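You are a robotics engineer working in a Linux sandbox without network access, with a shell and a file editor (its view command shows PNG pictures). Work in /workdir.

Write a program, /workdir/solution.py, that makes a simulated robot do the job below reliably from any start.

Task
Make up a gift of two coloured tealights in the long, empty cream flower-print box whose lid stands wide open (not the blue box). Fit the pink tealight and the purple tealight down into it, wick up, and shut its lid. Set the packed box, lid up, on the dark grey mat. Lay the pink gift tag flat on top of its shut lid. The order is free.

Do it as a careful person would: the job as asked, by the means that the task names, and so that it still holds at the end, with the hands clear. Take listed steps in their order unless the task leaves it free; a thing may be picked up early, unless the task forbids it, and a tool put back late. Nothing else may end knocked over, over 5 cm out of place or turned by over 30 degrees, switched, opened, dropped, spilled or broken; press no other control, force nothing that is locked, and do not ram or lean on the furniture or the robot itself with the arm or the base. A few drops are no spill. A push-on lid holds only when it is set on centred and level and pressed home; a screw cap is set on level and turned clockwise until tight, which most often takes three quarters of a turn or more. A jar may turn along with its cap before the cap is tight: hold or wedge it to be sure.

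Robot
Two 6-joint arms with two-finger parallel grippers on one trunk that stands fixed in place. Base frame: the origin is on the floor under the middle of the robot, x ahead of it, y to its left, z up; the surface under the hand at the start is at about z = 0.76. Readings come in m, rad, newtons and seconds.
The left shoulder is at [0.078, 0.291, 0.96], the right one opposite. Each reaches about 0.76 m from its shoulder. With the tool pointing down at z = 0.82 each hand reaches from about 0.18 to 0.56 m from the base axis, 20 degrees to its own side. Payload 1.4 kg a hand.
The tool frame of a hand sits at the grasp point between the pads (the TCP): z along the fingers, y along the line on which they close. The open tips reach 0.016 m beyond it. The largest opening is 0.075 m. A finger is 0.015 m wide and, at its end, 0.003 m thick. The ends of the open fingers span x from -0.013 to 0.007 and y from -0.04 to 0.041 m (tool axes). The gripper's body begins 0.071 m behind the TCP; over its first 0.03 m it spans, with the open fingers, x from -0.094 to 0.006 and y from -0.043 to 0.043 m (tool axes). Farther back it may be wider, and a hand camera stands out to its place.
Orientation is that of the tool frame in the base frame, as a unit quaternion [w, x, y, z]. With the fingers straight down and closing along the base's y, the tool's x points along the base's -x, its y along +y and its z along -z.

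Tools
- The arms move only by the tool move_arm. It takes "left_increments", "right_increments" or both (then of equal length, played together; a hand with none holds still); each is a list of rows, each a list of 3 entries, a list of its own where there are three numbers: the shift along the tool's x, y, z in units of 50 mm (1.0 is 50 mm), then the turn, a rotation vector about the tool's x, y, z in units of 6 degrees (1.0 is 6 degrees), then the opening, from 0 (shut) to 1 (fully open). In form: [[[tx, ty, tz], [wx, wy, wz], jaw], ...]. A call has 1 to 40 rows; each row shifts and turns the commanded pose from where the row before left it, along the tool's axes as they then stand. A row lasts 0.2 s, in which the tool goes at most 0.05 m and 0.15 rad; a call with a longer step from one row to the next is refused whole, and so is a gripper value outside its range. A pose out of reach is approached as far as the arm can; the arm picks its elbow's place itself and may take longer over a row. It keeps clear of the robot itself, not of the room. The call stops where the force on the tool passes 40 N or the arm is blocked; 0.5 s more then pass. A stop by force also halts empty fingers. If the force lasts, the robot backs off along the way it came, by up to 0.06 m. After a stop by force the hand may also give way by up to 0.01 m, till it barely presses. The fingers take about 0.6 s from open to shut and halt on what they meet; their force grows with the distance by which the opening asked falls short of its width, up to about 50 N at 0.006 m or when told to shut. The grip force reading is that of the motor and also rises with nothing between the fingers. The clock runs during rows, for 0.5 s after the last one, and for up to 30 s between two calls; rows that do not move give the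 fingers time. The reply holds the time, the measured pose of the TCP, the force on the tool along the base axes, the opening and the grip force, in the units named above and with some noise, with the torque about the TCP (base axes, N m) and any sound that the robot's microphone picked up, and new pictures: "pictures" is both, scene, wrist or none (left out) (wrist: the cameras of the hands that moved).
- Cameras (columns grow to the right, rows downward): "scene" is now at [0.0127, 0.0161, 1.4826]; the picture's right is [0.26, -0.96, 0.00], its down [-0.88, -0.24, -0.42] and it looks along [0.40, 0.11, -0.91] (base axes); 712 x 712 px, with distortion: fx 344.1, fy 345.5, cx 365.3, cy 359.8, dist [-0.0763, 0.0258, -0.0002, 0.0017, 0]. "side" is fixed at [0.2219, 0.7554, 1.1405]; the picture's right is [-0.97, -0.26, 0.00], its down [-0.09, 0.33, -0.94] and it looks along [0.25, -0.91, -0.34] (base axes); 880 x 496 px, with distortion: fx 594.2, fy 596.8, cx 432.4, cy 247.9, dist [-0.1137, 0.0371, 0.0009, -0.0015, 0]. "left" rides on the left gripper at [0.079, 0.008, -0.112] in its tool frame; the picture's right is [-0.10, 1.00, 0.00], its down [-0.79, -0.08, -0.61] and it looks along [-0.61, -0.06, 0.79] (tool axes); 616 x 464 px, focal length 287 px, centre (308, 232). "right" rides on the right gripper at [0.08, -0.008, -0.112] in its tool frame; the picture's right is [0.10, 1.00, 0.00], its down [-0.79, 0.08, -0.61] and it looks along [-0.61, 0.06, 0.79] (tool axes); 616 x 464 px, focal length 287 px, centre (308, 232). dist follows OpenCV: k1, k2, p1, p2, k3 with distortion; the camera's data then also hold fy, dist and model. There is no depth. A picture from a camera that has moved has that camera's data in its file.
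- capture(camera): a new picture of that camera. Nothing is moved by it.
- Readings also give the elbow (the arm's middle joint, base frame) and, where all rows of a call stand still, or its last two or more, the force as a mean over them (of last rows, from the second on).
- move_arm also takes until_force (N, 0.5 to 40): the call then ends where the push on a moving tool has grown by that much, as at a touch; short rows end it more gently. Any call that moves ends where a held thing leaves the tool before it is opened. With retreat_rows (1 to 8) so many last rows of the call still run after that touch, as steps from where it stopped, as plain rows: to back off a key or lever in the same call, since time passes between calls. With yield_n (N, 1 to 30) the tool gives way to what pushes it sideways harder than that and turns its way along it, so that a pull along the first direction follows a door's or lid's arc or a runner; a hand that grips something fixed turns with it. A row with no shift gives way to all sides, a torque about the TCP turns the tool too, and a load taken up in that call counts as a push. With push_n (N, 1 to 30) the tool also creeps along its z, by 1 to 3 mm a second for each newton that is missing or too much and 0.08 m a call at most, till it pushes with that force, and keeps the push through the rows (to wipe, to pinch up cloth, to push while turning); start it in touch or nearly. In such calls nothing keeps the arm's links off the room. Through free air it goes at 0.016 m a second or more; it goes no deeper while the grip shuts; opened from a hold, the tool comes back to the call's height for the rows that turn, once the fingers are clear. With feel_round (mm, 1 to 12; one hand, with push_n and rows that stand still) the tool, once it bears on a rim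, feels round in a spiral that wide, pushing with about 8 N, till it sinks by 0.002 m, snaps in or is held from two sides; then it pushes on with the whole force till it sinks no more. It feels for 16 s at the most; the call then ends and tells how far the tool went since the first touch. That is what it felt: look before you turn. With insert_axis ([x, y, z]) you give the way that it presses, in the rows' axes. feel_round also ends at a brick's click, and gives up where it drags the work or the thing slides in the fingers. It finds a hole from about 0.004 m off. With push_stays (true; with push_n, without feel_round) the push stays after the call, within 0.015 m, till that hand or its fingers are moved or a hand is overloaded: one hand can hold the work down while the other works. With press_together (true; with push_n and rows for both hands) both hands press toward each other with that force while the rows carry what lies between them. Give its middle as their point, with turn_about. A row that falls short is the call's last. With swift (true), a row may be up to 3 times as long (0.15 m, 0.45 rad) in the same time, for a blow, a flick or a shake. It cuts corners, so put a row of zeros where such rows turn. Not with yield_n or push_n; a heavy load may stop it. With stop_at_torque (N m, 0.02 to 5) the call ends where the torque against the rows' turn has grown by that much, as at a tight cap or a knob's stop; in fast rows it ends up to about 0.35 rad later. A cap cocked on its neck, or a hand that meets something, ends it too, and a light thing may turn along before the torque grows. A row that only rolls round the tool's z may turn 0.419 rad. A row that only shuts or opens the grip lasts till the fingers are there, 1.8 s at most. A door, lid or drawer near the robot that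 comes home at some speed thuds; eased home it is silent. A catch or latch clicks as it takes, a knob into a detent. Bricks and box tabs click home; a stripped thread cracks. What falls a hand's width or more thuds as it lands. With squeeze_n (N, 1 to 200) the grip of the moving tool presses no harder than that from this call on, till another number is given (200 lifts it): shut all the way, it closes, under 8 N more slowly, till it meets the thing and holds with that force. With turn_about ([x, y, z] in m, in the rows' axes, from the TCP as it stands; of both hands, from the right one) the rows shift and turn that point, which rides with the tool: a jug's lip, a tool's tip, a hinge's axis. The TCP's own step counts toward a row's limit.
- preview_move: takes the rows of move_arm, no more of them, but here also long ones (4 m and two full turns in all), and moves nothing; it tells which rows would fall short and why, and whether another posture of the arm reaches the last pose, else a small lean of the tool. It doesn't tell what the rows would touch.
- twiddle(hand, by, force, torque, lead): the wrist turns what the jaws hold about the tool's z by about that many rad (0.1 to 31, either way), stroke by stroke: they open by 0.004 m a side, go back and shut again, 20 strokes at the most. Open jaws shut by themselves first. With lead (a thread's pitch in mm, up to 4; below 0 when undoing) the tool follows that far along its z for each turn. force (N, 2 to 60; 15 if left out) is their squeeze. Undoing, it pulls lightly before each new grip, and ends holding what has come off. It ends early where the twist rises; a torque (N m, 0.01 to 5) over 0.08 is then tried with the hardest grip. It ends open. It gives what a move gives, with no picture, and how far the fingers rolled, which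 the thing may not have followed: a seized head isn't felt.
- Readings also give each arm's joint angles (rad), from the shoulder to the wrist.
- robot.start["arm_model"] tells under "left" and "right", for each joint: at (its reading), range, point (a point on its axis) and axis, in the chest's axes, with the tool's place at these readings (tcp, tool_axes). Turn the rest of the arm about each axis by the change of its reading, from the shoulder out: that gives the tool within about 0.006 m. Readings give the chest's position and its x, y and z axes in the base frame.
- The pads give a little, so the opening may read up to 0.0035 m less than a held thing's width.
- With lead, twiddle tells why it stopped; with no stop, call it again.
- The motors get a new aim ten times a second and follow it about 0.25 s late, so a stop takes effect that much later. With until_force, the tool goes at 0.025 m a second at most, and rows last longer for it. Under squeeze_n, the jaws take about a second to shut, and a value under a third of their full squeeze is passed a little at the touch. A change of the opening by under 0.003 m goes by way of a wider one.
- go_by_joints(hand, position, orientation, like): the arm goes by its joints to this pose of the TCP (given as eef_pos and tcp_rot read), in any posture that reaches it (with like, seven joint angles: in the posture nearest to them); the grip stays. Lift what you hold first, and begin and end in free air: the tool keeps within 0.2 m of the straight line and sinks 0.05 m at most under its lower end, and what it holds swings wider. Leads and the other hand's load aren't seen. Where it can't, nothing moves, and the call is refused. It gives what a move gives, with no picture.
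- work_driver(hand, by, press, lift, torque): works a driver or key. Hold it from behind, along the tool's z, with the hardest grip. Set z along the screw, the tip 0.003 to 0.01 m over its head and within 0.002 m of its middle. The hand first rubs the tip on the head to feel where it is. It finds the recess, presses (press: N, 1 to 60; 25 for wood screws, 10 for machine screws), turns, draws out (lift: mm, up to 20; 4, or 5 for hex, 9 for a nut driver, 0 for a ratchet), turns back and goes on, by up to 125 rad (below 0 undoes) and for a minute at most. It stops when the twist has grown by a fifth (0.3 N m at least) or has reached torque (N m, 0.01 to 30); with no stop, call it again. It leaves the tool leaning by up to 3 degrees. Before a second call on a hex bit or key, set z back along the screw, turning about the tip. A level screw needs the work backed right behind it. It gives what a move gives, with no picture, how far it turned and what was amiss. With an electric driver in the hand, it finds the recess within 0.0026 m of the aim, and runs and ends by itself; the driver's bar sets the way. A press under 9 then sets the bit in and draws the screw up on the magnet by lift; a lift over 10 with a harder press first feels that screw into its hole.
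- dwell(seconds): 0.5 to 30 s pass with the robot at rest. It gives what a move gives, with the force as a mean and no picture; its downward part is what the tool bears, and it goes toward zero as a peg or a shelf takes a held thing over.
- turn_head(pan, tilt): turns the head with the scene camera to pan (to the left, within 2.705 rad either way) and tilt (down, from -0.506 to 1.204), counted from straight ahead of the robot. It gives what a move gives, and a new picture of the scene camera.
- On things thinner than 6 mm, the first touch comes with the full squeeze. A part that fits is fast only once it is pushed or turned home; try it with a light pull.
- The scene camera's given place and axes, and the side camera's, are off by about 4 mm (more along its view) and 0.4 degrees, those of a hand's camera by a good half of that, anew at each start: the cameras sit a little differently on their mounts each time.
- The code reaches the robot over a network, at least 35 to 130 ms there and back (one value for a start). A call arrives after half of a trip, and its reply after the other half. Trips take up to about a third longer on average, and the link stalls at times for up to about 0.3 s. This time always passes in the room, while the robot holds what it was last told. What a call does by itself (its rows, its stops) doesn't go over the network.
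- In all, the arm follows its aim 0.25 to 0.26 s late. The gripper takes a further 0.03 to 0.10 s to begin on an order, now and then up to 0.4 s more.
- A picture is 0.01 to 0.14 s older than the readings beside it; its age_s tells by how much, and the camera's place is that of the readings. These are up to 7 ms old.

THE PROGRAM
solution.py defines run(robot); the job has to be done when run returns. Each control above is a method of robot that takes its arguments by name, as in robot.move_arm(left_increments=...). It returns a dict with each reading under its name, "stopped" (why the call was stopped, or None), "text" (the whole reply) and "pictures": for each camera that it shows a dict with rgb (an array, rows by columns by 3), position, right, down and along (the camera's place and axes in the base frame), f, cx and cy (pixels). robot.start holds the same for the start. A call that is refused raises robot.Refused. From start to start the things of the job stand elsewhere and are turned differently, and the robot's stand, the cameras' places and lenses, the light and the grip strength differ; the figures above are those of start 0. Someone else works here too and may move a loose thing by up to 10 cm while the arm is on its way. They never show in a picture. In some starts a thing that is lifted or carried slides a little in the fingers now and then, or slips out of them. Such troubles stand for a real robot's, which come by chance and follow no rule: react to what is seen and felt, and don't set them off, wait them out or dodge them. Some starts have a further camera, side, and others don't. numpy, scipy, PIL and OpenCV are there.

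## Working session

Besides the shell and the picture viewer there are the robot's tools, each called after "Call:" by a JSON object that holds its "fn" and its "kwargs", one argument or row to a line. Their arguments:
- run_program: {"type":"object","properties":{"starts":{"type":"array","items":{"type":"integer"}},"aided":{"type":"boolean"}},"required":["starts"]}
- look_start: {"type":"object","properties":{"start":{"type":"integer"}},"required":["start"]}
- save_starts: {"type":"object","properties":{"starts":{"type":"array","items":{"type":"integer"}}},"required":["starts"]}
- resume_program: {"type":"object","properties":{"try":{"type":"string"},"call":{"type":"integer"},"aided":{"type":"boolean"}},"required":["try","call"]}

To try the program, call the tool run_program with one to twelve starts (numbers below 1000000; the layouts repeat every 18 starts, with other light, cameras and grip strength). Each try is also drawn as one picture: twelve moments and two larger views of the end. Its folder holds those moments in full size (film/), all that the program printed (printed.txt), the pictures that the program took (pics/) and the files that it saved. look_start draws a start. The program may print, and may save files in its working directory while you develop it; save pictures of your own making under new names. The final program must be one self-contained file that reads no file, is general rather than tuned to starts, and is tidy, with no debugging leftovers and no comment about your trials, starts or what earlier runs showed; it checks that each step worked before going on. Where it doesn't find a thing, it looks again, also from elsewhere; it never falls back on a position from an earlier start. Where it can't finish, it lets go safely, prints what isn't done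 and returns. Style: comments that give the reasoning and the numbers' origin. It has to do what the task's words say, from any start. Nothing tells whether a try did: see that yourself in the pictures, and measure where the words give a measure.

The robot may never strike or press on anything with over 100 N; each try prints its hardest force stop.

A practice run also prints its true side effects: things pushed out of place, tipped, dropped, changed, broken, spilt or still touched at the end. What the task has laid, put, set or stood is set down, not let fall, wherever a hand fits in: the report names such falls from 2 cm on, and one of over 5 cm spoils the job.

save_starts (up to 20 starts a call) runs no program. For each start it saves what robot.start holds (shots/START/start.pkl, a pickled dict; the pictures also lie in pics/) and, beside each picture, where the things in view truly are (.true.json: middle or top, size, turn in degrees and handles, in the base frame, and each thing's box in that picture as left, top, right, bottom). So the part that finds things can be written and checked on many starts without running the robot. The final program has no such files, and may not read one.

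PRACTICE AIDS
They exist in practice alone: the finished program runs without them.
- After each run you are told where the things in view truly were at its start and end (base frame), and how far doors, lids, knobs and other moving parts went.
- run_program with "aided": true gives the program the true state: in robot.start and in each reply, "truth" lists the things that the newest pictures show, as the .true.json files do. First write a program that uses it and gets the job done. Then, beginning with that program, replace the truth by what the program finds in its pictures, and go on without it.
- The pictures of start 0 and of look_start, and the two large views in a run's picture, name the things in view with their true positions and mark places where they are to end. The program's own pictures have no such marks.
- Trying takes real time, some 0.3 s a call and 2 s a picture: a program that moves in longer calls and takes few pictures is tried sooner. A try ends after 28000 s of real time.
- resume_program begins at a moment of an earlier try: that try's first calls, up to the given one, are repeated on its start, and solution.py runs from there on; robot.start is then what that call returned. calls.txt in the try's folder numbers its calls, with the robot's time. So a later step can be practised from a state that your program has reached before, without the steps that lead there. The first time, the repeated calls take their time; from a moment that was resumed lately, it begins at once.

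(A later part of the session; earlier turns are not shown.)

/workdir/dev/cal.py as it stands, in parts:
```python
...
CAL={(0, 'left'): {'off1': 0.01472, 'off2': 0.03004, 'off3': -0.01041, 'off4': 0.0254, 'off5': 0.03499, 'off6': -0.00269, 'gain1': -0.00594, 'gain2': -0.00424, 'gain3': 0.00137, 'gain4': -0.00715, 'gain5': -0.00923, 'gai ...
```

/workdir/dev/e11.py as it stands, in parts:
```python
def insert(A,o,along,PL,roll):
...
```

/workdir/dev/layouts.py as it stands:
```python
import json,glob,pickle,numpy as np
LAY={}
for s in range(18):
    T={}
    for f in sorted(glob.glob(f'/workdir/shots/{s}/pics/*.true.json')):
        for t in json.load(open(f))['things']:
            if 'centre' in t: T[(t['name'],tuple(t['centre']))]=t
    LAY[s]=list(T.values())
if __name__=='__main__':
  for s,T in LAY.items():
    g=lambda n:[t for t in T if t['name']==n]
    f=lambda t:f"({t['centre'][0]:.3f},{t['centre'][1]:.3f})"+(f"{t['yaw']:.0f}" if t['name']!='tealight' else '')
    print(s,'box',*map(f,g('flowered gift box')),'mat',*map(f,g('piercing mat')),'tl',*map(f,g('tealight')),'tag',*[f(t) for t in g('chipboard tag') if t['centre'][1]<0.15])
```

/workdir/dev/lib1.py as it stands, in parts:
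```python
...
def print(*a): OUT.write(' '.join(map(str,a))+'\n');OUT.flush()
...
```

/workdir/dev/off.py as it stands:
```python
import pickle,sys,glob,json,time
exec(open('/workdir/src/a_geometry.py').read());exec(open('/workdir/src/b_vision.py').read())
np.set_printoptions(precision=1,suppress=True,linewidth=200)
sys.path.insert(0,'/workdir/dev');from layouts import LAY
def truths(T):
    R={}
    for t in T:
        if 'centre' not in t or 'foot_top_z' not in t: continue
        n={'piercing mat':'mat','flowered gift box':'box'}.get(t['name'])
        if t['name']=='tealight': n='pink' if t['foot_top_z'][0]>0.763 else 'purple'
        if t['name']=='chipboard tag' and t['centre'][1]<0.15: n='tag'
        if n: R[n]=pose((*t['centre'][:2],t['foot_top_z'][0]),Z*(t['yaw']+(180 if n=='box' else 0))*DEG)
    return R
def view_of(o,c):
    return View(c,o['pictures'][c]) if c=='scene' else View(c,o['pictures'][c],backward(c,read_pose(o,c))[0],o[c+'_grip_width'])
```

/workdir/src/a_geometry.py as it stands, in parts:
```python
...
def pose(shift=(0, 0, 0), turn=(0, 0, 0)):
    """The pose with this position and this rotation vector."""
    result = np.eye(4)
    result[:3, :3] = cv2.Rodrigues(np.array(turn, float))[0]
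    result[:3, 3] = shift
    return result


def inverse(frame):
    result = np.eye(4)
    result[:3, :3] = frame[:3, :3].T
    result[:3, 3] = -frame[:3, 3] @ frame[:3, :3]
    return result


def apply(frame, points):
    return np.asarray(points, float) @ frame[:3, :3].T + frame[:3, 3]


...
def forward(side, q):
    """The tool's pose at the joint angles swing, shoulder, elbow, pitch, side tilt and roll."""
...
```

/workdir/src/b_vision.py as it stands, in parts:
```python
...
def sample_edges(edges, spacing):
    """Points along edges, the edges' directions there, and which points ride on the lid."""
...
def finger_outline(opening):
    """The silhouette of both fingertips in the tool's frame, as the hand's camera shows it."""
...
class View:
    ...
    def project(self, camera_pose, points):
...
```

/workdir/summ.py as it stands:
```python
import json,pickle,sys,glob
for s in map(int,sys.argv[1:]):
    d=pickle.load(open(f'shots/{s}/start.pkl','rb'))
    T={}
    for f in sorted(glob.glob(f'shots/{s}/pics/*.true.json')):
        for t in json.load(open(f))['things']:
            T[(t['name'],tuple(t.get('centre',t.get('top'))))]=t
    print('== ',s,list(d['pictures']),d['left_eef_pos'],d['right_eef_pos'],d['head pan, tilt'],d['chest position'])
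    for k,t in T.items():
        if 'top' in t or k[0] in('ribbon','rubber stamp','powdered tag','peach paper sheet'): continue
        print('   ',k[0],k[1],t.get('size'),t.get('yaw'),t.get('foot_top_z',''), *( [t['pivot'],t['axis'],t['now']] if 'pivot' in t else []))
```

```bash
cd /workdir/dev && cat lib0.py lib1.py lib2.py lib3.py
```

```text
import numpy as np, pickle, time, os
from scipy.spatial.transform import Rotation as Ro
np.set_printoptions(precision=4, suppress=True, linewidth=200)
def quat_R(q): return Ro.from_quat([q[1],q[2],q[3],q[0]]).as_matrix()
def rv(v): return Ro.from_rotvec(v).as_matrix()
def logR(R): return Ro.from_matrix(R).as_rotvec()
DOWN=np.diag([-1.,1,-1])
def tool(yaw=0,lean=0,roll=0):
    "degrees; lean>0: fingers point away from the camera side"
    return rv([0,0,np.radians(yaw)])@DOWN@rv([0,-np.radians(lean),0])@rv([np.radians(roll),0,0])
LOG=[]
class Arm:
    def __init__(s,robot,h):
        s.r=robot;s.h=h;s.take(robot.start);s.cp=s.p.copy();s.cR=s.R.copy();s.jaw=1.0
    def take(s,o):
        h=s.h;s.o=o;s.p=np.array(o[h+'_eef_pos']);s.R=quat_R(o[h+'_tcp_rot']);s.f=np.array(o[h+'_ft_force']);s.w=o[h+'_grip_width'];s.q=np.array(o[h+'_joint angles'])
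    def rows(s,p0,R0,p,R,jaw,step=0.04,ang=0.12):
        w=logR(R0.T@R);n=int(max(1,np.ceil(np.linalg.norm(p-p0)/step),np.ceil(np.linalg.norm(w)/ang)))
        out=[];Rc=R0
        for i in range(n):
            out.append([list(map(float,Rc.T@(p-p0)/n/0.05)),list(map(float,w/n/np.radians(6))),jaw]);Rc=Rc@rv(w/n)
        return out
    def call(s,rows,tag='',**k):
        o=s.r.move_arm(**{s.h+'_increments':rows},**k);s.take(o);LOG.append((tag,o))
        print(f"{tag:12s} t={o['t']:.1f} {s.h[0]} p={s.p} dp={(s.p-s.cp)*1000} dR={np.degrees(logR(s.R@s.cR.T)).round(2)} f={s.f} w={s.w} g={o[s.h+'_grasp_force']} stop={o['stopped']}")
        return o
    def go(s,p,R=None,jaw=None,still=0,step=0.04,tag='go',frm='cmd',**k):
        p=np.array(p,float);R=s.cR if R is None else R
        if jaw is not None:s.jaw=jaw
        p0,R0=(s.cp,s.cR) if frm=='cmd' else (s.p,s.R)
        rows=s.rows(p0,R0,p,R,s.jaw,step)+[[[0,0,0],[0,0,0],s.jaw]]*still
        s.cp=p;s.cR=R
        return s.call(rows,tag,**k)
def dump():
    pickle.dump(LOG,open('log.pkl','wb'))
SIDE={'left':1,'right':-1}
LIM=np.array([[-2.583,3.019],[-1.536,2.059],[0.035,3.054],[-1.536,1.536],[0.035,3.107],[-2.059,2.059]])
UP,FORE,BEND=0.264,np.hypot(0.06,0.245),np.arctan2(0.06,0.245)
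def ik(h,p,R):
    "returns q(6), spare reach"
    s=SIDE[h];W=p-R@np.array([0.044,0,0.1663])-np.array([0.06,0.3*s,0.96])
    psi=np.arctan2(W[1],W[0]);M=rv([0,0,-psi])@R
    b=np.arcsin(np.clip(-M[1,2],-1,1));a=np.arctan2(M[0,2],M[2,2])%(2*np.pi);c=np.arctan2(M[1,0],M[1,1])
    r=np.hypot(W[0],W[1])-0.02-0.074*np.sin(a);z=W[2]-0.074*np.cos(a);d=np.hypot(r,z)
    e=np.arccos(np.clip((d*d-UP**2-FORE**2)/(2*UP*FORE),-1,1))
    q2=np.arctan2(r,z)-np.arctan2(FORE*np.sin(e),UP+FORE*np.cos(e));q3=e+BEND
    return np.array([-s*psi,q2,q3,a-q2-q3,np.pi/2-s*b,-s*c]),UP+FORE-d
def ok(h,p,R,m=0.08,sp=0.012):
    q,s=ik(h,np.array(p,float),R)
    return s>sp and np.all(q>LIM[:,0]+m) and np.all(q<LIM[:,1]-m)
import sys
OUT=open('out.txt','w')
def print(*a): OUT.write(' '.join(map(str,a))+'\n');OUT.flush()
class TArm(Arm):
    def __init__(s,robot,h,start): super().__init__(robot,h);s.cal=CAL[start,h]
    def err(s,p,R):
        B=basis(s.h,ik(s.h,p,R)[0]);return sum(B[n]*v for n,v in s.cal.items() if 'cam' not in n)
    def true(s): e=s.err(s.p,s.R);return s.p+e[3:],rv(e[:3])@s.R
    def toread(s,P,R):
        p,r=np.array(P,float),R
        for i in range(3): e=s.err(p,r);p=P-e[3:];r=rv(-e[:3])@R
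        return p,r
    def to(s,P,R=None,jaw=None,fine=0,**k):
        s.P=np.array(P,float);s.RR=s.RR if R is None else R
        p,r=s.toread(s.P,s.RR)
        if not ok(s.h,p,r,0.02,0.003): print('UNREACH',ik(s.h,p,r))
        pics=k.pop('pictures',None);kk={'pictures':pics} if pics and not fine else {}
        o=s.go(p,r,jaw,**k,**kk)
        for i in range(fine):
            kk={'pictures':pics} if pics and i==fine-1 else {}
            o=s.go(s.cp+0.9*(p-s.p),rv(0.9*logR(r@s.R.T))@s.cR,tag='fine',**kk)
        P,R=s.true();print('      true err',(P-s.P)*1000,np.degrees(logR(R@s.RR.T)))
        return o
    def by(s,d,R=None,jaw=None,**k):
        o=s.go(s.cp+d,None if R is None else R@s.cR,jaw,**k);P,R=s.true();print('      true',P,np.degrees(logR(R@s.RR.T)));return o
    def sync(s): s.cp=s.p.copy();s.cR=s.R.copy()
def thing(o,name,near=None):
    c=[t for t in o['truth'] if t['name']==name and 'centre' in t]
    if near is not None: c.sort(key=lambda t:np.linalg.norm(np.array(t['centre'][:2])-near[:2]))
    return c[0] if c else None
def tell(o,name,near=None):
    t=thing(o,name,near);print('   TRUTH',name,t and {k:v for k,v in t.items() if k in('centre','yaw','tilt','foot_top_z','now')});return t
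def snap(robot,c):
    o=robot.capture(camera=c);LOG.append(('snap',o));return o
BAND=np.array([0.003,0.012,0.009,0.006,0.005,0.005])
def fk(h,q): return chain(h,q)[2:]
class JArm(TArm):
    def __init__(s,robot,h,start):
        super().__init__(robot,h,start);s.lead=np.zeros(6);s.band=BAND.copy()
    def qm(s): return s.q[[0,1,3,4,5,6]]
    def line(s,p,R,jaw=None,step=0.04,tag='line',still=0,comp=0.75,eps=0.0025,press=None,**k):
        if jaw is not None:s.jaw=jaw
        q0=s.qm();p0,R0=fk(s.h,q0);dp=s.p-p0
        w=logR(R0.T@R);n=int(max(1,np.ceil(np.linalg.norm(p-s.p)/step),np.ceil(np.linalg.norm(w)/min(0.12,step*6))))
        Q=[q0]+[ik(s.h,s.p+(p-s.p)*t-dp,R0@rv(w*t))[0] for t in np.arange(1,n+1)/n]
        lead=s.lead.copy();qc=[q0+lead];tot=Q[-1]-q0
        for i in range(n):
            v=Q[i+1]-Q[i];act=(np.abs(v)*n>eps)
            lead=np.where(act,np.sign(v)*np.maximum(s.band*comp,lead*np.sign(v)),lead)
            qc.append(Q[i+1]+lead)
        if press is not None:
            pp,RR=fk(s.h,qc[-1]);qc.append(ik(s.h,pp+press,RR)[0])
        rows=[];a=fk(s.h,qc[0])
        for q in qc[1:]:
            b=fk(s.h,q);rows+=s.rows(*a,*b,s.jaw,0.049,0.148);a=b
        rows+=[[[0,0,0],[0,0,0],s.jaw]]*still
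        o=s.r.move_arm(**{s.h+'_increments':rows},**k);s.take(o);LOG.append((tag,o))
        raw=qc[-1]-s.qm();s.lead=np.clip(raw,-2*s.band,2*s.band) if not o['stopped'] else np.zeros(6)
        if press is not None and not o['stopped']: s.lead=raw
        print(f"{tag:8s} t={o['t']:.1f} {s.h[0]} err={((s.p-p)*1000).round(1)} dR={np.degrees(logR(s.R@R.T)).round(1)} want={(tot*1000).round()} moved={((s.qm()-q0)*1000).round()} lead={(raw*1000).round()} f={s.f} w={s.w} {'STOP '+o['stopped'][:60] if o['stopped'] else ''}")
        return o
    def to(s,P,R=None,jaw=None,fine=0,tol=0.0007,**k):
        s.P=np.array(P,float);s.RR=s.RR if R is None else R
        p,r=s.toread(s.P,s.RR)
        if not ok(s.h,p,r,0.02,0.003): print('UNREACH',ik(s.h,p,r))
        pics=k.pop('pictures',None)
        o=s.line(p,r,jaw,**k,**({'pictures':pics} if pics and not fine else {}))
        for i in range(fine):
            if np.linalg.norm(s.p-p)<tol:break
            o=s.line(p,r,step=0.002,tag='  fine')
        if pics and fine: o=snap(s.r,s.h)
        return o
    def grip(s,jaw,n=5,**k):
        s.jaw=jaw;o=s.r.move_arm(**{s.h+'_increments':[[[0,0,0],[0,0,0],jaw]]*n},**k);q=s.qm();s.take(o);s.lead+=q-s.qm();LOG.append(('grip',o));print('grip',s.w,o[s.h+'_grasp_force'],o['stopped']);return o
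Z=np.array([0,0,1.])
def boxframe(o):
    b=thing(o,'flowered gift box');a=np.radians(b['yaw']);return np.array(b['centre']),np.array([np.cos(a),np.sin(a),0]),np.array([np.sin(a),-np.cos(a),0]),b
def rel(o,near,txt):
    bc,u,v,b=boxframe(o);t=thing(o,'tealight',near);d=np.array(t['centre'])-bc
    print(f"   ## {txt}: along {d@u*1000:.1f} across {d@v*1000:.1f} foot {t['foot_top_z'][0]} tilt {t['tilt']} | box {b['centre']} yaw {b['yaw']} tilt {b['tilt']} lid {thing(o,'flowered gift box lid')['now']}");return np.array(t['centre'])
def boxsay(o,txt):
    bc,u,v,b=boxframe(o);print(f"   ## {txt}: box {b['centre']} yaw {b['yaw']} tilt {b['tilt']} z {b['foot_top_z']} lid {thing(o,'flowered gift box lid')['now']}")
```

```bash
cd /workdir/dev && cat cal.py | cut -c1-400; echo ------; cat e11.py; echo -----; cat e12.py; echo -----; cat e13.py; echo ----; cat e14.py; echo; cat e15.py; cat e10.py
```

```text
def chain(h,q):
    s=SIDE[h];P=np.array([[0.06,0.3*s,0.9191],[0.08,0.3*s,0.96],[0.08,0.3*s,1.224],[0.02,0.3*s,1.469],[0.02,0.3*s,1.543],[0.02,0.3*s,1.543]])
    A=np.array([[0,0,-s],[0,1,0],[0,1,0],[0,1,0],[-s,0,0],[0,0,-s]],float);q=q-[0,0,0,0,np.pi/2,0]
    R=np.eye(3);t=np.zeros(3);pp=[];aa=[]
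    for i in range(6):
        pp.append(R@P[i]+t);aa.append(R@A[i]);Ri=rv(A[i]*q[i]);t=t+R@(P[i]-Ri@P[i]);R=R@Ri
    return np.array(pp),np.array(aa),R@np.array([0.064,0.3*s,1.7093])+t,R
def basis(h,q):
    P,A,p,R=chain(h,q);B={}
    tw=lambda a,c:np.r_[a,np.cross(a,p-c)]
    for i in range(6): B[f'off{i+1}']=tw(A[i],P[i])
    for i in range(6): B[f'gain{i+1}']=tw(A[i],P[i])*(q[i]-[0.5,0.5,1.5,0.9,1.57,0][i])
    for i,n in enumerate('xy'): B['base_r'+n]=tw(np.eye(3)[i],P[0])
    for i,n in enumerate('xyz'): B['base_t'+n]=np.r_[0,0,0,np.eye(3)[i]]
    cam=p+R@[0.079,0.008*SIDE[h],-0.112]
    for i,n in enumerate('xyz'): B['cam_t'+n]=np.r_[0,0,0,R[:,i]];B['cam_r'+n]=tw(R[:,i],cam)
    ms=[(1.4,(P[1]+P[2])/2,1),(1.0,(P[2]+P[3])/2,2),(0.45,P[4],3),(0.4,P[4],4),(0.7,p-R[:,2]*0.1,5)]
    for i in (1,2,3,4):
        tau=sum(np.cross(c-P[i],[0,0,-9.81*m])@A[i] for m,c,k in ms if k>=i);B[f'sag{i+1}']=tw(A[i],P[i])*tau
    return B
CAL={(0, 'left'): {'off1': 0.01472, 'off2': 0.03004, 'off3': -0.01041, 'off4': 0.0254, 'off5': 0.03499, 'off6': -0.00269, 'gain1': -0.00594, 'gain2': -0.00424, 'gain3': 0.00137, 'gain4': -0.00715, 'gain5': -0.00923, 'gain6': -0.00319, 'base_rx': -0.01454, 'base_ry': -0.02983, 'base_tx': 0.00587, 'base_ty': -0.00088, 'base_tz': 9e-05, 'cam_tx': -0.00135, 'cam_rx': -0.00138, 'cam_ty': -0.00227, 'cam
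------
def insert(A,o,along,PL,roll):
    P,RR=A.true();t=np.array(thing(o,'tealight',P)['centre']);hold=RR.T@(t-P)
    bc,u,v,b=boxframe(o);R0=tool(b['yaw']-90,PL);D=rv(v*np.radians(roll))
    def pose(h):
        e=bc+u*along+v*0.001;e[2]=0.788-h/1000
        return e-(D@(-np.sign(roll)*u*0.018-Z*0.0075))-D@R0@hold,D@R0
    A.to(*pose(-45),step=0.03);A.to(*pose(-8),step=0.008,fine=1,tol=0.0015)
    o=A.to(*pose(15),step=0.003,pictures='wrist');rel(o,A.P,'down')
    A.grip(0.62,3);o=A.to(A.P-A.RR[:,2]*0.06,step=0.01,pictures='wrist');rel(o,A.P,'UP');return o
def run(robot):
    L=JArm(robot,'left',0);L.jaw=0;R=JArm(robot,'right',0)
    o=L.to([0.30,0.22,0.86],tool(30,18),pictures='wrist');o=insert(L,o,0.022,18,28)
    L.to([0.25,0.42,0.92],tool(0,10))
    c=np.array([0.5,-0.063,0.772]);Rp=tool(25,22);g=c-Rp@[0,0,0.016]
    R.to(g+Z*0.07,Rp,jaw=0.75);R.to(g,step=0.006);R.grip(0,6,squeeze_n=12);R.to(g+Z*0.07,step=0.02)
    o=R.to([0.30,0.12,0.86],tool(30,22),pictures='both');o=insert(R,o,-0.022,22,-28)
    R.to([0.3,-0.2,0.92],tool(20,10))
    dump()
-----
def run(robot):
    L=JArm(robot,'left',0)
    o=L.to([0.3,0.25,0.88],tool(-65,5),jaw=1,pictures='both');bc,u,v,b=boxframe(o)
    Rt=tool(b['yaw']-180,5);print(Rt[:,1]@v)
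    fing=np.array([0,-np.sign(Rt[:,1]@v)*0.0375,0.016])
    H=bc-v*0.02;H[2]=0.789
    def at(a,h): return H+v*a/1000+Z*h/1000-Rt@fing
    L.to(at(-40,60),Rt);o=L.to(at(-40,14),step=0.01,pictures='wrist');boxsay(o,'behind')
    o=L.to(at(-29,14),step=0.005,pictures='wrist');boxsay(o,'touch')
    for a,h in ((-14,23),(0,26),(13,23),(22,15),(26,8),(27,3),(27,0),(27,-3),(27,-6),(27,-10),(27,5),(27,50)):
        o=L.to(at(a,h),step=0.004,pictures='wrist');boxsay(o,f'{a},{h}');print([k for k in o if 'sound' in k or 'hear' in k],[l for l in o['text'].split('\n') if 'click' in l or 'thud' in l])
    dump()
-----
def run(robot):
    L=JArm(robot,'left',13);R=JArm(robot,'right',13)
    L.to([0.25,0.47,0.96],tool(0,0))
    o=R.to([0.5,-0.12,0.87],tool(9,20),pictures='both')
    for lean,fw,dest in ((27,0.004,(0.55,-0.045)),(35,0.006,(0.52,-0.045)),(20,0.004,(0.49,-0.045)),(0,-0.002,(0.318,0.025))):
        bc,u,v,b=boxframe(o);print('==== lean',lean)
        if b['tilt']>5:break
        Rp=tool(b['yaw']-90,lean);tip=bc-u*0.0805+v*fw;tip[2]=0.773;g=tip-Rp@[0.001,0,0.016]
        R.to(g+Z*0.07-v*0.0,Rp,jaw=0.3,pictures='wrist');o=R.to(g+Z*0.025,step=0.015,pictures='wrist');boxsay(o,'above');o=R.to(g,step=0.006,pictures='wrist');boxsay(o,'down')
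        o=R.grip(0,6,squeeze_n=20,pictures='wrist');boxsay(o,'pinched')
        o=R.to(g+Z*0.02,step=0.008,pictures='wrist');boxsay(o,'lifted')
        g2=g+np.r_[dest-bc[:2],0.004 if lean==0 else 0]
        o=R.to(g2+Z*0.02,step=0.02);o=R.to(g2-Z*0.001,step=0.005,pictures='wrist');boxsay(o,'set')
        o=R.grip(0.25,4,pictures='wrist');boxsay(o,'open')
        o=R.to(g2+Z*0.07,step=0.01,pictures='both');boxsay(o,'up')
    dump()
----
def run(robot):
    L=Arm(robot,'left');R=Arm(robot,'right')
    L.go([0.22,0.5,0.96],tool(20,0));R.go([0.22,-0.5,0.96],tool(-20,0))
    o=robot.turn_head(pan=0,tilt=1.05);LOG.append(('scene',o))
    T=o['truth'];m=thing(o,'piercing mat');b=thing(o,'flowered gift box')
    if m and b:
        m=np.array(m['centre']);b=np.array(b['centre'])
        for A,s in ((L,1),(R,-1)):
            for c,yaw,lean,dist in ((m,-40*s,-15,0.1),(b,-25*s,15,0.09)):
                Rt=tool(yaw,lean);p=c+[0,0,0.13]-rv([0,0,np.radians(yaw)])@[0.06,0,0]
                if ok(A.h,p,Rt) and p[0]>0.24: A.go(p,Rt,pictures='wrist')
            A.go([0.22,0.5*s,0.96],tool(20*s,0))
    dump()

def run(robot):
    L=Arm(robot,'left');R=Arm(robot,'right');R.go([0.22,-0.5,0.96],tool(-20,0));L.go([0.36,0.1,0.9],tool(0,0))
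    for yaw,lean,roll,z in ((0,0,0,0.79),(0,20,0,0.79),(0,35,0,0.79),(-90,0,0,0.79),(-90,20,0,0.79),(-90,20,28,0.79),(-90,20,-28,0.79),(-45,20,0,0.79),(0,0,0,0.86),(0,20,0,0.86),(-140,10,0,0.79)):
        Rt=tool(yaw,lean,roll);a=np.array([0.36,0.1,z]);rows=L.rows(L.cp,L.cR,a,Rt,1.0,1.0,3.0)
        rows+=L.rows(a,Rt,a-[0.24,0,0],Rt,1.0,0.01001)
        o=robot.preview_move(left_increments=rows);print(yaw,lean,roll,z,len(rows),o['text'][:330])
def run(robot):
    L=JArm(robot,'left',0);L.jaw=0;L.RR=tool(0,18);PL=18
    o=L.to([0.30,0.22,0.86],tool(30,18),pictures='wrist');
    for m,off,dz in TRIALS:
        print('====',m,off,dz)
        P,RR=L.true();t=np.array(thing(o,'tealight',P)['centre']);hold=RR.T@(t-P);print('hold',hold*1000)
        bc,u,v,b=boxframe(o);R0=tool(b['yaw']-90,PL)
        if b['tilt']>5:break
        def pose(a,h):
            D=rv(u*np.radians(13)) if m=='T' else rv(v*np.radians(28))
            low=D@((v if m=='T' else -u)*0.018-Z*0.0075)
            e=bc+u*(0.03 if m=='T' else 0.012)+v*(a+off)/1000;e[2]=0.788+(dz-h)/1000
            return e-low-D@R0@hold,D@R0
        if m=='T':
            L.to(*pose(13,-20),step=0.02);L.to(*pose(13,-6),step=0.004,fine=1,tol=0.0015)
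            o=L.to(*pose(13,4),step=0.004,pictures='wrist');rel(o,L.P,'dip')
            o=L.to(*pose(23,4),step=0.004,pictures='wrist');rel(o,L.P,'push')
            o=L.to(*pose(24,26),step=0.004,pictures='wrist');rel(o,L.P,'down')
        else:
            L.to(*pose(0,-20),step=0.02);L.to(*pose(0,-6),step=0.004,fine=1,tol=0.0015)
            o=L.to(*pose(0,15),step=0.003,pictures='wrist');rel(o,L.P,'down')
        L.grip(0.62,3)
        o=L.to(L.P-L.RR[:,2]*0.04,step=0.008,pictures='wrist');c=rel(o,L.P,'UP')
        bc,u,v,b=boxframe(o);Rp=tool(b['yaw']-90,PL);g=c-Rp@[0,0,0.016]-Z*0.0
        L.to(g+Z*0.035,Rp,jaw=0.7,step=0.02);L.to(g,step=0.006,fine=1,tol=0.0015);L.grip(0,6,squeeze_n=12)
        o=L.to(g+Z*0.04,step=0.005,pictures='wrist');rel(o,L.P,'re-picked')
        if L.w<0.03 or thing(o,'tealight',L.P)['tilt']>6:break
    dump()
```

View /workdir/start0/pics/000_scene.png

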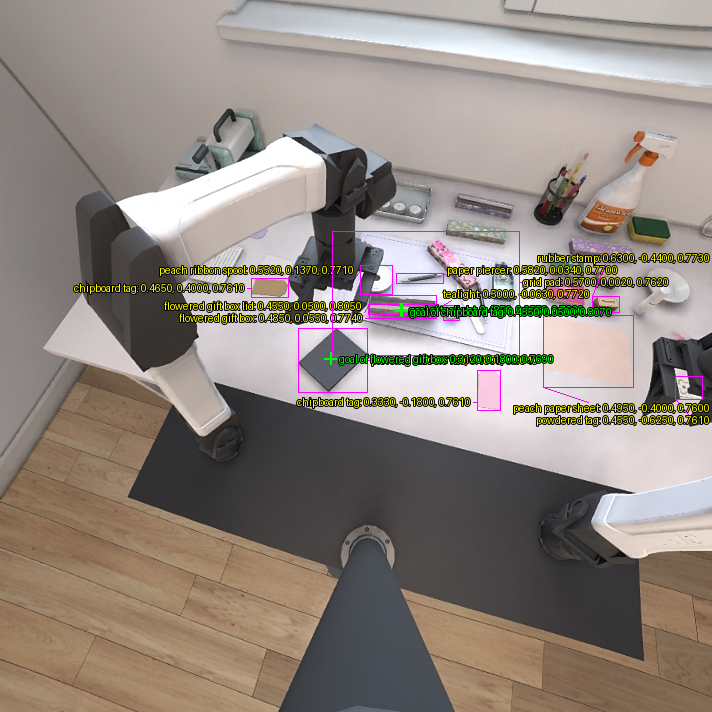

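```bash
cd /workdir && python3 dev/layouts.py; python3 summ.py 0 | cut -c1-200
```

```text
0 box (0.485,0.055)99 mat (0.312,0.180)152 tl (0.500,-0.063) (0.516,0.274) tag (0.333,-0.180)6
1 box (0.508,0.047)79 mat (0.303,0.227)169 tl (0.505,-0.080) (0.565,0.287) tag (0.313,-0.185)-28
2 box (0.535,0.055)99 mat (0.269,0.147)21 tl (0.531,-0.074) (0.477,0.305) tag (0.258,-0.053)-119
3 box (0.485,0.055)99 mat (0.235,0.105)108 tl (0.491,-0.064) (0.519,0.277) tag (0.298,-0.228)66
4 box (0.485,0.055)99 mat (0.310,0.044)80 tl (0.469,-0.071) (0.549,0.249) tag (0.246,-0.110)150
5 box (0.535,0.055)99 mat (0.288,0.065)17 tl (0.505,-0.063) (0.564,0.304) tag (0.259,-0.065)104
6 box (0.535,0.005)99 mat (0.290,0.095)-162 tl (0.536,-0.114) (0.485,0.218) tag (0.308,-0.238)10
7 box (0.485,0.055)99 mat (0.299,0.052)-155 tl (0.505,-0.065) (0.500,0.253) tag (0.249,-0.162)99
8 box (0.375,0.311)144 mat (0.201,0.124)61 tl (0.449,0.194) (0.249,0.530) tag (0.302,-0.046)-17
9 box (0.558,-0.012)90 mat (0.383,-0.039)-86 tl (0.551,-0.133) (0.496,0.157) tag (0.422,-0.205)17
10 box (0.535,0.055)99 mat (0.312,0.040)92 tl (0.505,-0.080) (0.628,0.331) tag (0.413,-0.183)-10
11 box (0.485,0.055)99 mat (0.279,0.166)-132 tl (0.515,-0.069) (0.415,0.280) tag (0.281,0.011)-32
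12 box (0.535,0.005)99 mat (0.342,0.154)158 tl (0.511,-0.118) (0.616,0.258) tag (0.312,-0.112)-147
13 box (0.585,-0.045)99 mat (0.318,0.025)-164 tl (0.559,-0.169) (0.488,0.176) tag (0.286,-0.159)110
14 box (0.535,0.055)99 mat (0.342,0.151)121 tl (0.529,-0.073) (0.453,0.317) tag (0.411,-0.086)82
15 box (0.509,0.052)77 mat (0.297,0.127)-75 tl (0.537,-0.075) (0.644,0.338) tag (0.243,-0.029)-109
16 box (0.460,0.000)98 mat (0.245,0.147)-178 tl (0.483,-0.127) (0.410,0.292) tag (0.238,-0.247)-113
17 box (0.535,-0.045)99 mat (0.327,-0.085)-14 tl (0.497,-0.159) (0.582,0.187) tag (0.356,-0.209)38
==  0 ['scene', 'right', 'left', 'side'] [0.2965, 0.1519, 0.997] [0.2779, -0.4368, 0.9574] [0.269, 1.14] [0.0001, -0.0, 0.9599]
    tealight (0.5, -0.063, 0.772) [0.036, 0.036, 0.015] -110.0 [0.765, 0.78]
    tealight (0.516, 0.274, 0.767) [0.036, 0.036, 0.015] -159.0 [0.76, 0.775]
    flowered gift box lid (0.455, 0.05, 0.805) None None  [0.466, 0.052, 0.785] [0.16, -0.99, 0.0] 120.2
    flowered gift box (0.485, 0.055, 0.774) [0.162, 0.04, 0.019] 99.0 [0.765, 0.784]
    chipboard tag (0.333, -0.18, 0.761) [0.09, 0.05, 0.001] 6.0 [0.76, 0.761]
    piercing mat (0.312, 0.18, 0.764) [0.125, 0.1, 0.009] 152.0 [0.76, 0.769]
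    peach ribbon spool (0.552, 0.137, 0.771) [0.083, 0.083, 0.013] -90.0 [0.765, 0.778]
    chipboard tag (0.465, 0.4, 0.761) [0.09, 0.05, 0.001] -82.0 [0.76, 0.761]
    grid pad (0.57, 0.002, 0.762) [0.433, 0.279, 0.005] -90.0 [0.76, 0.765]
    paper piercer (0.582, 0.034, 0.77) [0.133, 0.01, 0.01] -64.0 [0.765, 0.775]
```

```bash
cd /workdir && ls runs/015_start1/pics runs/015_start16/pics runs/003_start0/pics | head -70; python3 - <<'E'
import cv2,glob
ims=[]
for s in (1,8,15,16):
    f=sorted(glob.glob(f'runs/015_start{s}/pics/*scene.png'))[-1]
    i=cv2.imread(f);ims.append(cv2.resize(i[130:480,100:620],None,fx=1.7,fy=1.7,interpolation=cv2.INTER_CUBIC))
import numpy as np
cv2.imwrite('v/m.png',np.vstack([np.hstack(ims[:2]),np.hstack(ims[2:])]))
E
```

```text
runs/003_start0/pics:
000_left.json
000_left.png
000_right.json
000_right.png
000_scene.json
000_scene.png
000_side.json
000_side.png
003_scene.json
003_scene.png
005_left.json
005_left.png
006_left.json
006_left.png
008_left.json
008_left.png
009_left.json
009_left.png
011_left.json
011_left.png
012_left.json
012_left.png
013_left.json
013_left.png
015_left.json
015_left.png
016_left.json
016_left.png
017_left.json
017_left.png
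019_left.json
019_left.png
020_left.json
020_left.png
021_left.json
021_left.png
023_left.json
023_left.png
024_left.json
024_left.png
025_left.json
025_left.png
028_left.json
028_left.png
029_left.json
029_left.png
030_left.json
030_left.png
031_left.json
031_left.png
033_left.json
033_left.png
034_left.json
034_left.png
035_left.json
035_left.png
036_left.json
036_left.png
037_left.json
037_left.png
038_left.json
038_left.png
040_left.json
040_left.png
041_left.json
041_left.png
042_left.json
042_left.png
043_left.json
```

View /workdir/v/m.png

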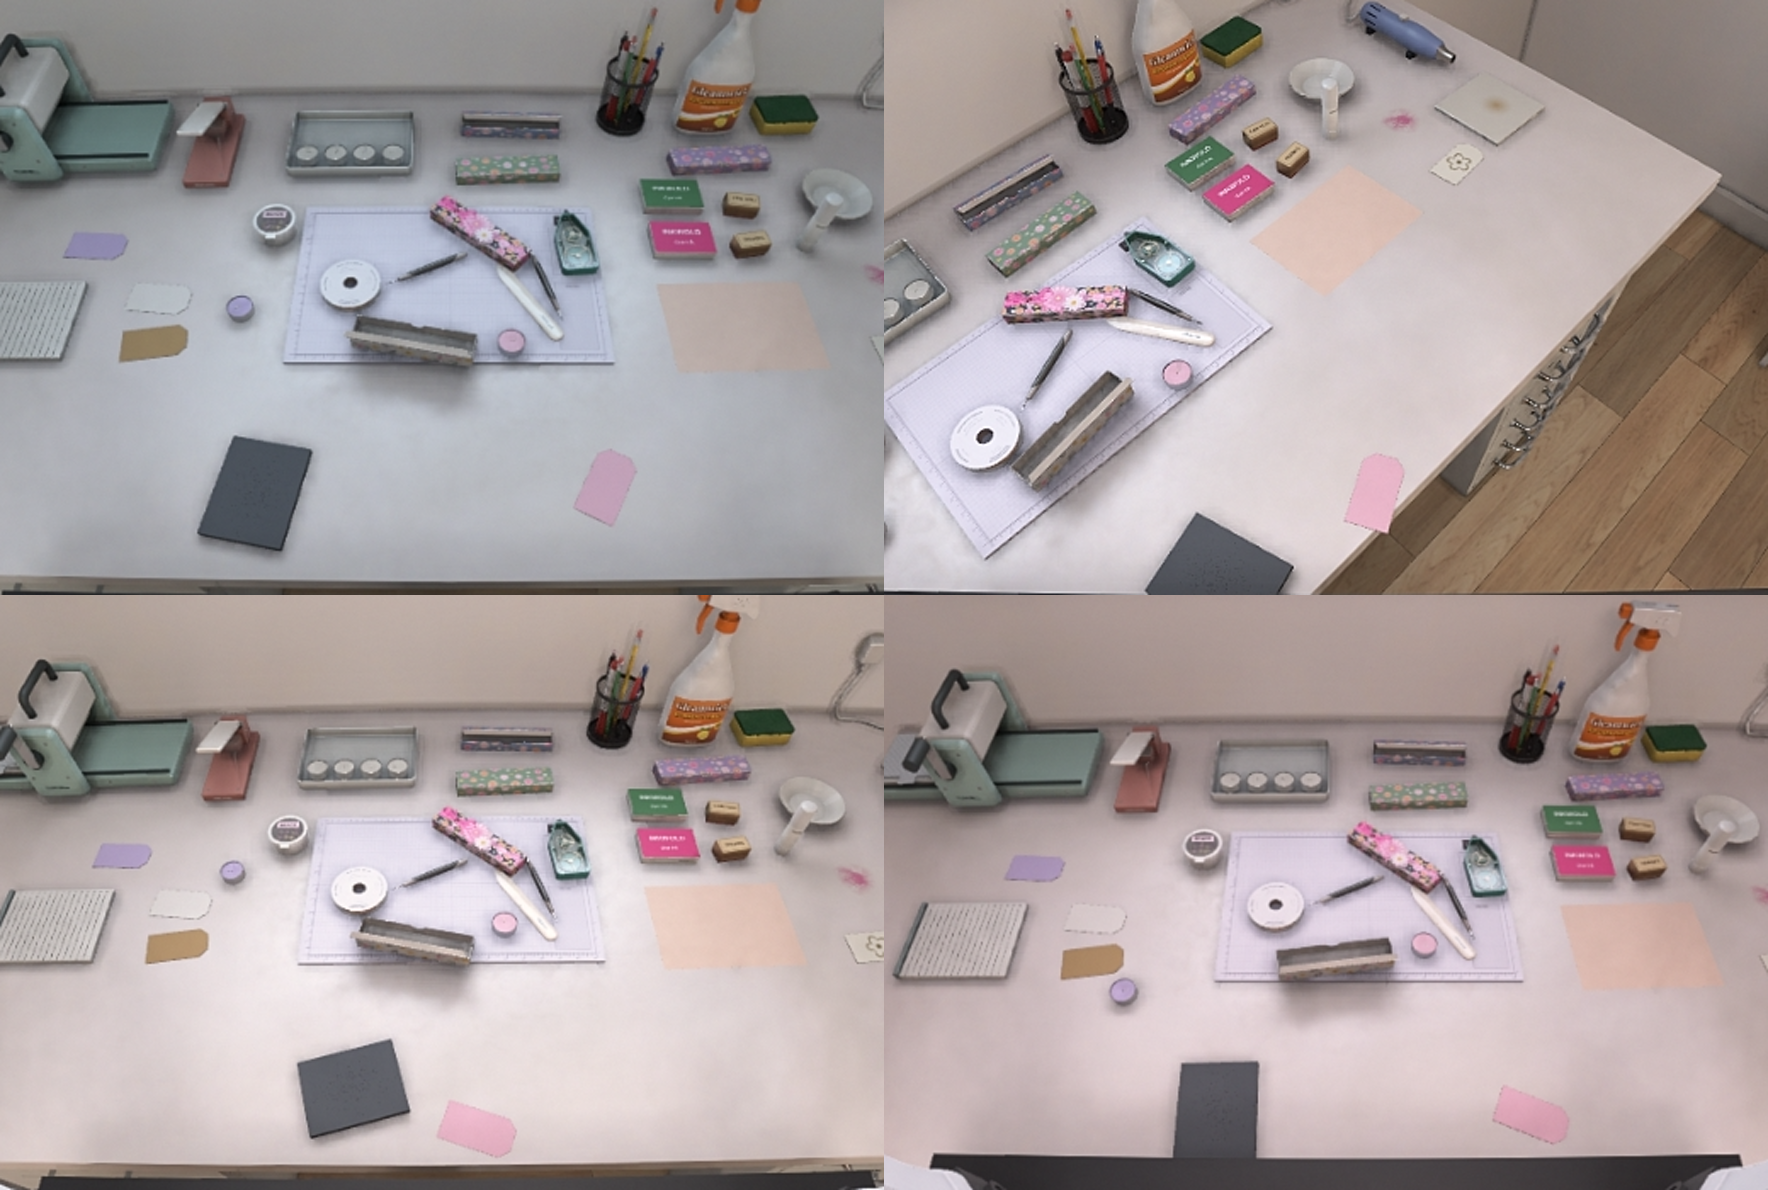

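```bash
cd /workdir && cat > dev/f1.py <<'E'
exec(open('/workdir/dev/off.py').read())
ims=[]
for s in (0,5):
  o=pickle.load(open(f'shots/{s}/start.pkl','rb'))
  for c in ('left','right'):
    v=view_of(o,c);T=forward(c,v.q)
    im=cv2.resize(np.ascontiguousarray(o['pictures'][c]['rgb'][150:330,130:490,::-1]),None,fx=2.5,fy=2.5,interpolation=cv2.INTER_CUBIC)
    p,d,_=sample_edges(finger_outline(v.opening),0.001)
    for u in v.project(v.given,apply(T,p)): cv2.circle(im,tuple(np.int32((u-(130,150)+0.5)*2.5)),1,(0,0,255),-1)
    ims.append(im)
cv2.imwrite('v/m.png',np.vstack([np.hstack(ims[:2]),np.hstack(ims[2:])]))
E
python3 dev/f1.py
```

```text
(no output)
```

View /workdir/v/m.png

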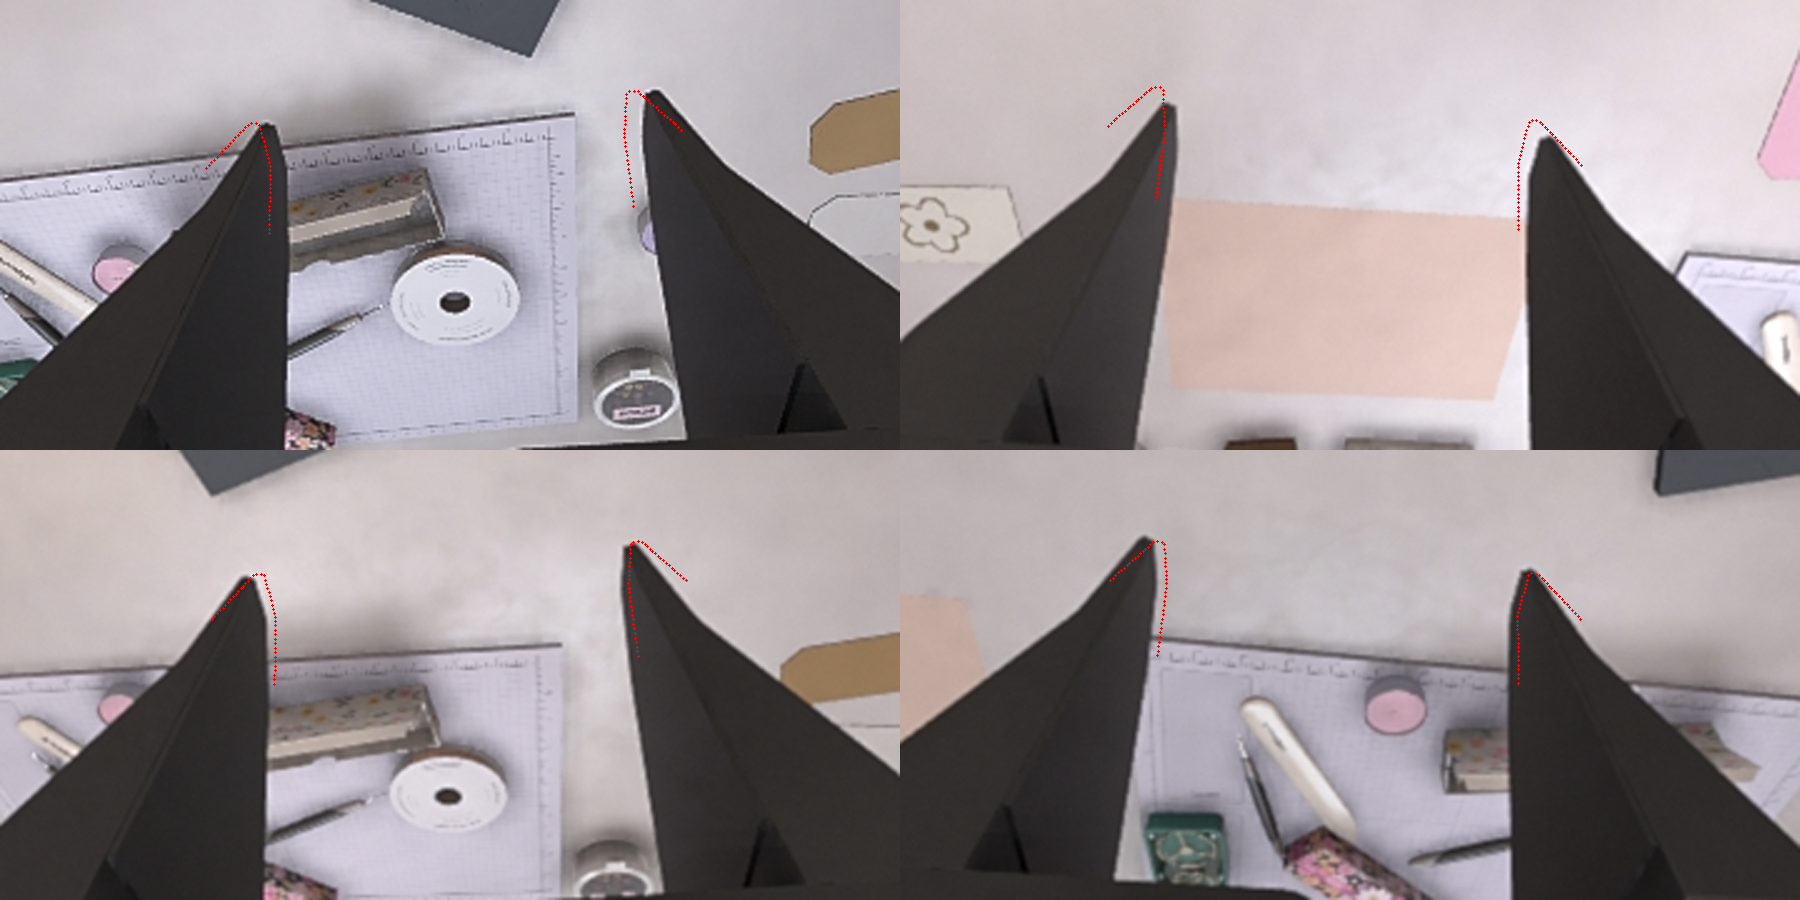

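```bash
cd /workdir && cat > dev/f2.py <<'E'
exec(open('/workdir/dev/off.py').read())
from scipy.optimize import least_squares
np.set_printoptions(precision=2)
D=[]
def sil(v):
    g=v.rgb.mean(2);out={}
    up=cv2.resize(g,None,fx=4,fy=4,interpolation=cv2.INTER_CUBIC)
    dark=np.percentile(g[260:300,140:200],50);bright=np.percentile(g[150:180,200:420],50)
    m=(up<(dark+bright)/2).astype(np.uint8)
    m[:165*4]=0
    cs,_=cv2.findContours(m,cv2.RETR_EXTERNAL,cv2.CHAIN_APPROX_NONE);c=max(cs,key=len)[:,0]
    c=(c+0.5)/4-0.5
    return c[(c[:,1]<232)&(np.abs(c[:,0]-308)<125)][::3]
for s in range(18):
  o=pickle.load(open(f'shots/{s}/start.pkl','rb'))
  for c in ('left','right'):
    v=view_of(o,c);D.append((v,inverse(forward(c,v.q))@v.given,sil(v),s,c))
def corners(p): return [(p[0],0,0.0),(p[1],0,0.0105),(p[2],0,p[3]),(p[4],0,0.016),(p[4],p[5],0.016),(p[6],p[7],0.002)]
def dist(v,cam,pts,C):
    ds=[]
    for sg in (1,-1):
        P=v.project(cam,np.array([(x,sg*(0.0375+y),z) for x,y,z in C]))
        for a,b in zip(P,P[1:]):
            t=np.clip((pts-a)@(b-a)/((b-a)@(b-a)),0,1);ds.append(np.linalg.norm(pts-a-t[:,None]*(b-a),axis=1))
    return np.min(ds,axis=0)
p=np.array([-0.0135,-0.009,-0.004,0.0155,0.005,0.002,0.003,0.006]);M=np.zeros((36,6));sp=np.array([0.002]*3+[0.003]*3)
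def sel(v,cam,pts,C):
    keep=np.zeros(len(pts),bool)
    for sg in (1,-1):
        P=v.project(cam,np.array([(x,sg*(0.0375+y),z) for x,y,z in C]))
        tip=P[3];side=np.linalg.norm(pts-tip,axis=1)<60
        inner=(pts[:,0]-tip[0])*sg<4
        keep|=side&np.where(inner,pts[:,1]<P[0][1]-1,pts[:,1]<P[-1][1]-1)
    return pts[keep]
for it in range(6):
    S=[]
    for i,(v,c0,pts,s,c) in enumerate(D):
        for k in range(2):
            q=sel(v,c0@pose(M[i,:3],M[i,3:]),pts,corners(p))
            r=least_squares(lambda m:np.r_[dist(v,c0@pose(m[:3]*sp[:3],m[3:]*sp[3:]),q,corners(p))/1.5,m],M[i]/sp,loss='soft_l1');M[i]=r.x*sp
        S.append(q)
    M-=M.mean(0)*np.array([0,1,1,1,0,0])
    f=lambda p:np.concatenate([dist(v,c0@pose(M[i,:3],M[i,3:]),S[i],corners(p/1000)) for i,(v,c0,*_) in enumerate(D)]+[[(p[6]-3)*10]])
    r=least_squares(f,p*1000,loss='soft_l1',f_scale=0.3);p=r.x/1000
    print(p*1000,np.median(r.fun),M.mean(0)*1000,M.std(0)*1000)
print([tuple(np.round(c,4)) for c in corners(p)])
print(np.array([np.median(dist(v,c0@pose(M[i,:3],M[i,3:]),S[i],corners(p))) for i,(v,c0,*_) in enumerate(D)]))
print(M[:2]*1000)
E
python3 dev/f2.py; python3 - <<'E'
import sys;sys.path.insert(0,'/workdir/dev')
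s=open('/workdir/dev/cal.py').read();exec(s[s.index('CAL='):])
for k,v in CAL.items(): print(k,{a:round(b*1000,1) for a,b in v.items() if 'cam' in a})
E
```

```text
[  23.41  -25.33    1.32   42.77    0.81 -170.27   -2.12   95.01] 1.3488995367733991 [  3.76   0.     0.     0.   -51.79 -31.68] [ 18.03   7.13  50.37  72.64 261.64 137.62]
[  37.94 -298.72   29.36   33.89    0.65 -164.56    0.59   28.87] 1.2260212185633745 [-1.31  0.    0.    0.   -0.03  2.63] [ 5.94  2.84 16.25  0.69  0.53 25.72]
[ 103.29 -334.21  235.65   46.07    2.23 -166.82    2.29   28.39] 1.222380060998098 [-0.32 -0.   -0.    0.   -0.21 -3.6 ] [ 4.14  2.48 13.58  0.73  0.99 15.97]
[ 113.45 -333.87  239.59   30.84    2.51 -167.31    2.8    27.26] 1.1264007718788744 [-0.23  0.   -0.   -0.   -0.03 -4.05] [ 4.32  2.48 13.87  0.61  0.91 14.79]
[ 113.06 -328.55  242.87   29.04    2.63 -168.93    2.99   28.1 ] 1.0776860849356928 [-0.23  0.    0.   -0.   -0.12 -3.61] [ 4.31  2.45 13.95  0.62  0.74 15.61]
[ 112.92 -334.16  569.64 -250.83    2.68 -169.18    3.     31.53] 1.0207255496039844 [-0.21 -0.   -0.   -0.   -0.08 -3.47] [ 4.28  2.46 14.28  0.6   0.66 16.08]
[(np.float64(0.1129), np.float64(0.0), np.float64(0.0)), (np.float64(-0.3342), np.float64(0.0), np.float64(0.0105)), (np.float64(0.5696), np.float64(0.0), np.float64(-0.2508)), (np.float64(0.0027), np.float64(0.0), np.float64(0.016)), (np.float64(0.0027), np.float64(-0.1692), np.float64(0.016)), (np.float64(0.003), np.float64(0.0315), np.float64(0.002))]
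[0.86 0.77 0.9  0.81 1.29 1.28 0.64 0.68 0.74 1.08 0.89 1.24 1.63 0.87 0.44 1.2  1.08 1.59 1.14 0.87 1.08 1.61 1.49 1.56 1.6  1.71 1.13 1.16 0.79 1.26 0.45 0.85 0.43 0.82 1.69 1.58]
[[ 2.42 -0.61 10.92 -0.    0.31 18.48]
 [-0.33 -2.04 -9.28  0.32 -0.14  2.06]]
(0, 'left') {'cam_tx': -1.4, 'cam_rx': -1.4, 'cam_ty': -2.3, 'cam_ry': 5.5, 'cam_tz': -0.2, 'cam_rz': 2.4}
(0, 'right') {'cam_tx': 1.0, 'cam_rx': -0.3, 'cam_ty': -1.0, 'cam_ry': 1.5, 'cam_tz': -0.2, 'cam_rz': 0.7}
(13, 'left') {'cam_tx': 1.2, 'cam_rx': 0.4, 'cam_ty': -0.9, 'cam_ry': -3.4, 'cam_tz': -1.7, 'cam_rz': 1.4}
(13, 'right') {'cam_tx': -0.3, 'cam_rx': 1.3, 'cam_ty': 1.3, 'cam_ry': 0.2, 'cam_tz': 0.3, 'cam_rz': -1.2}
```

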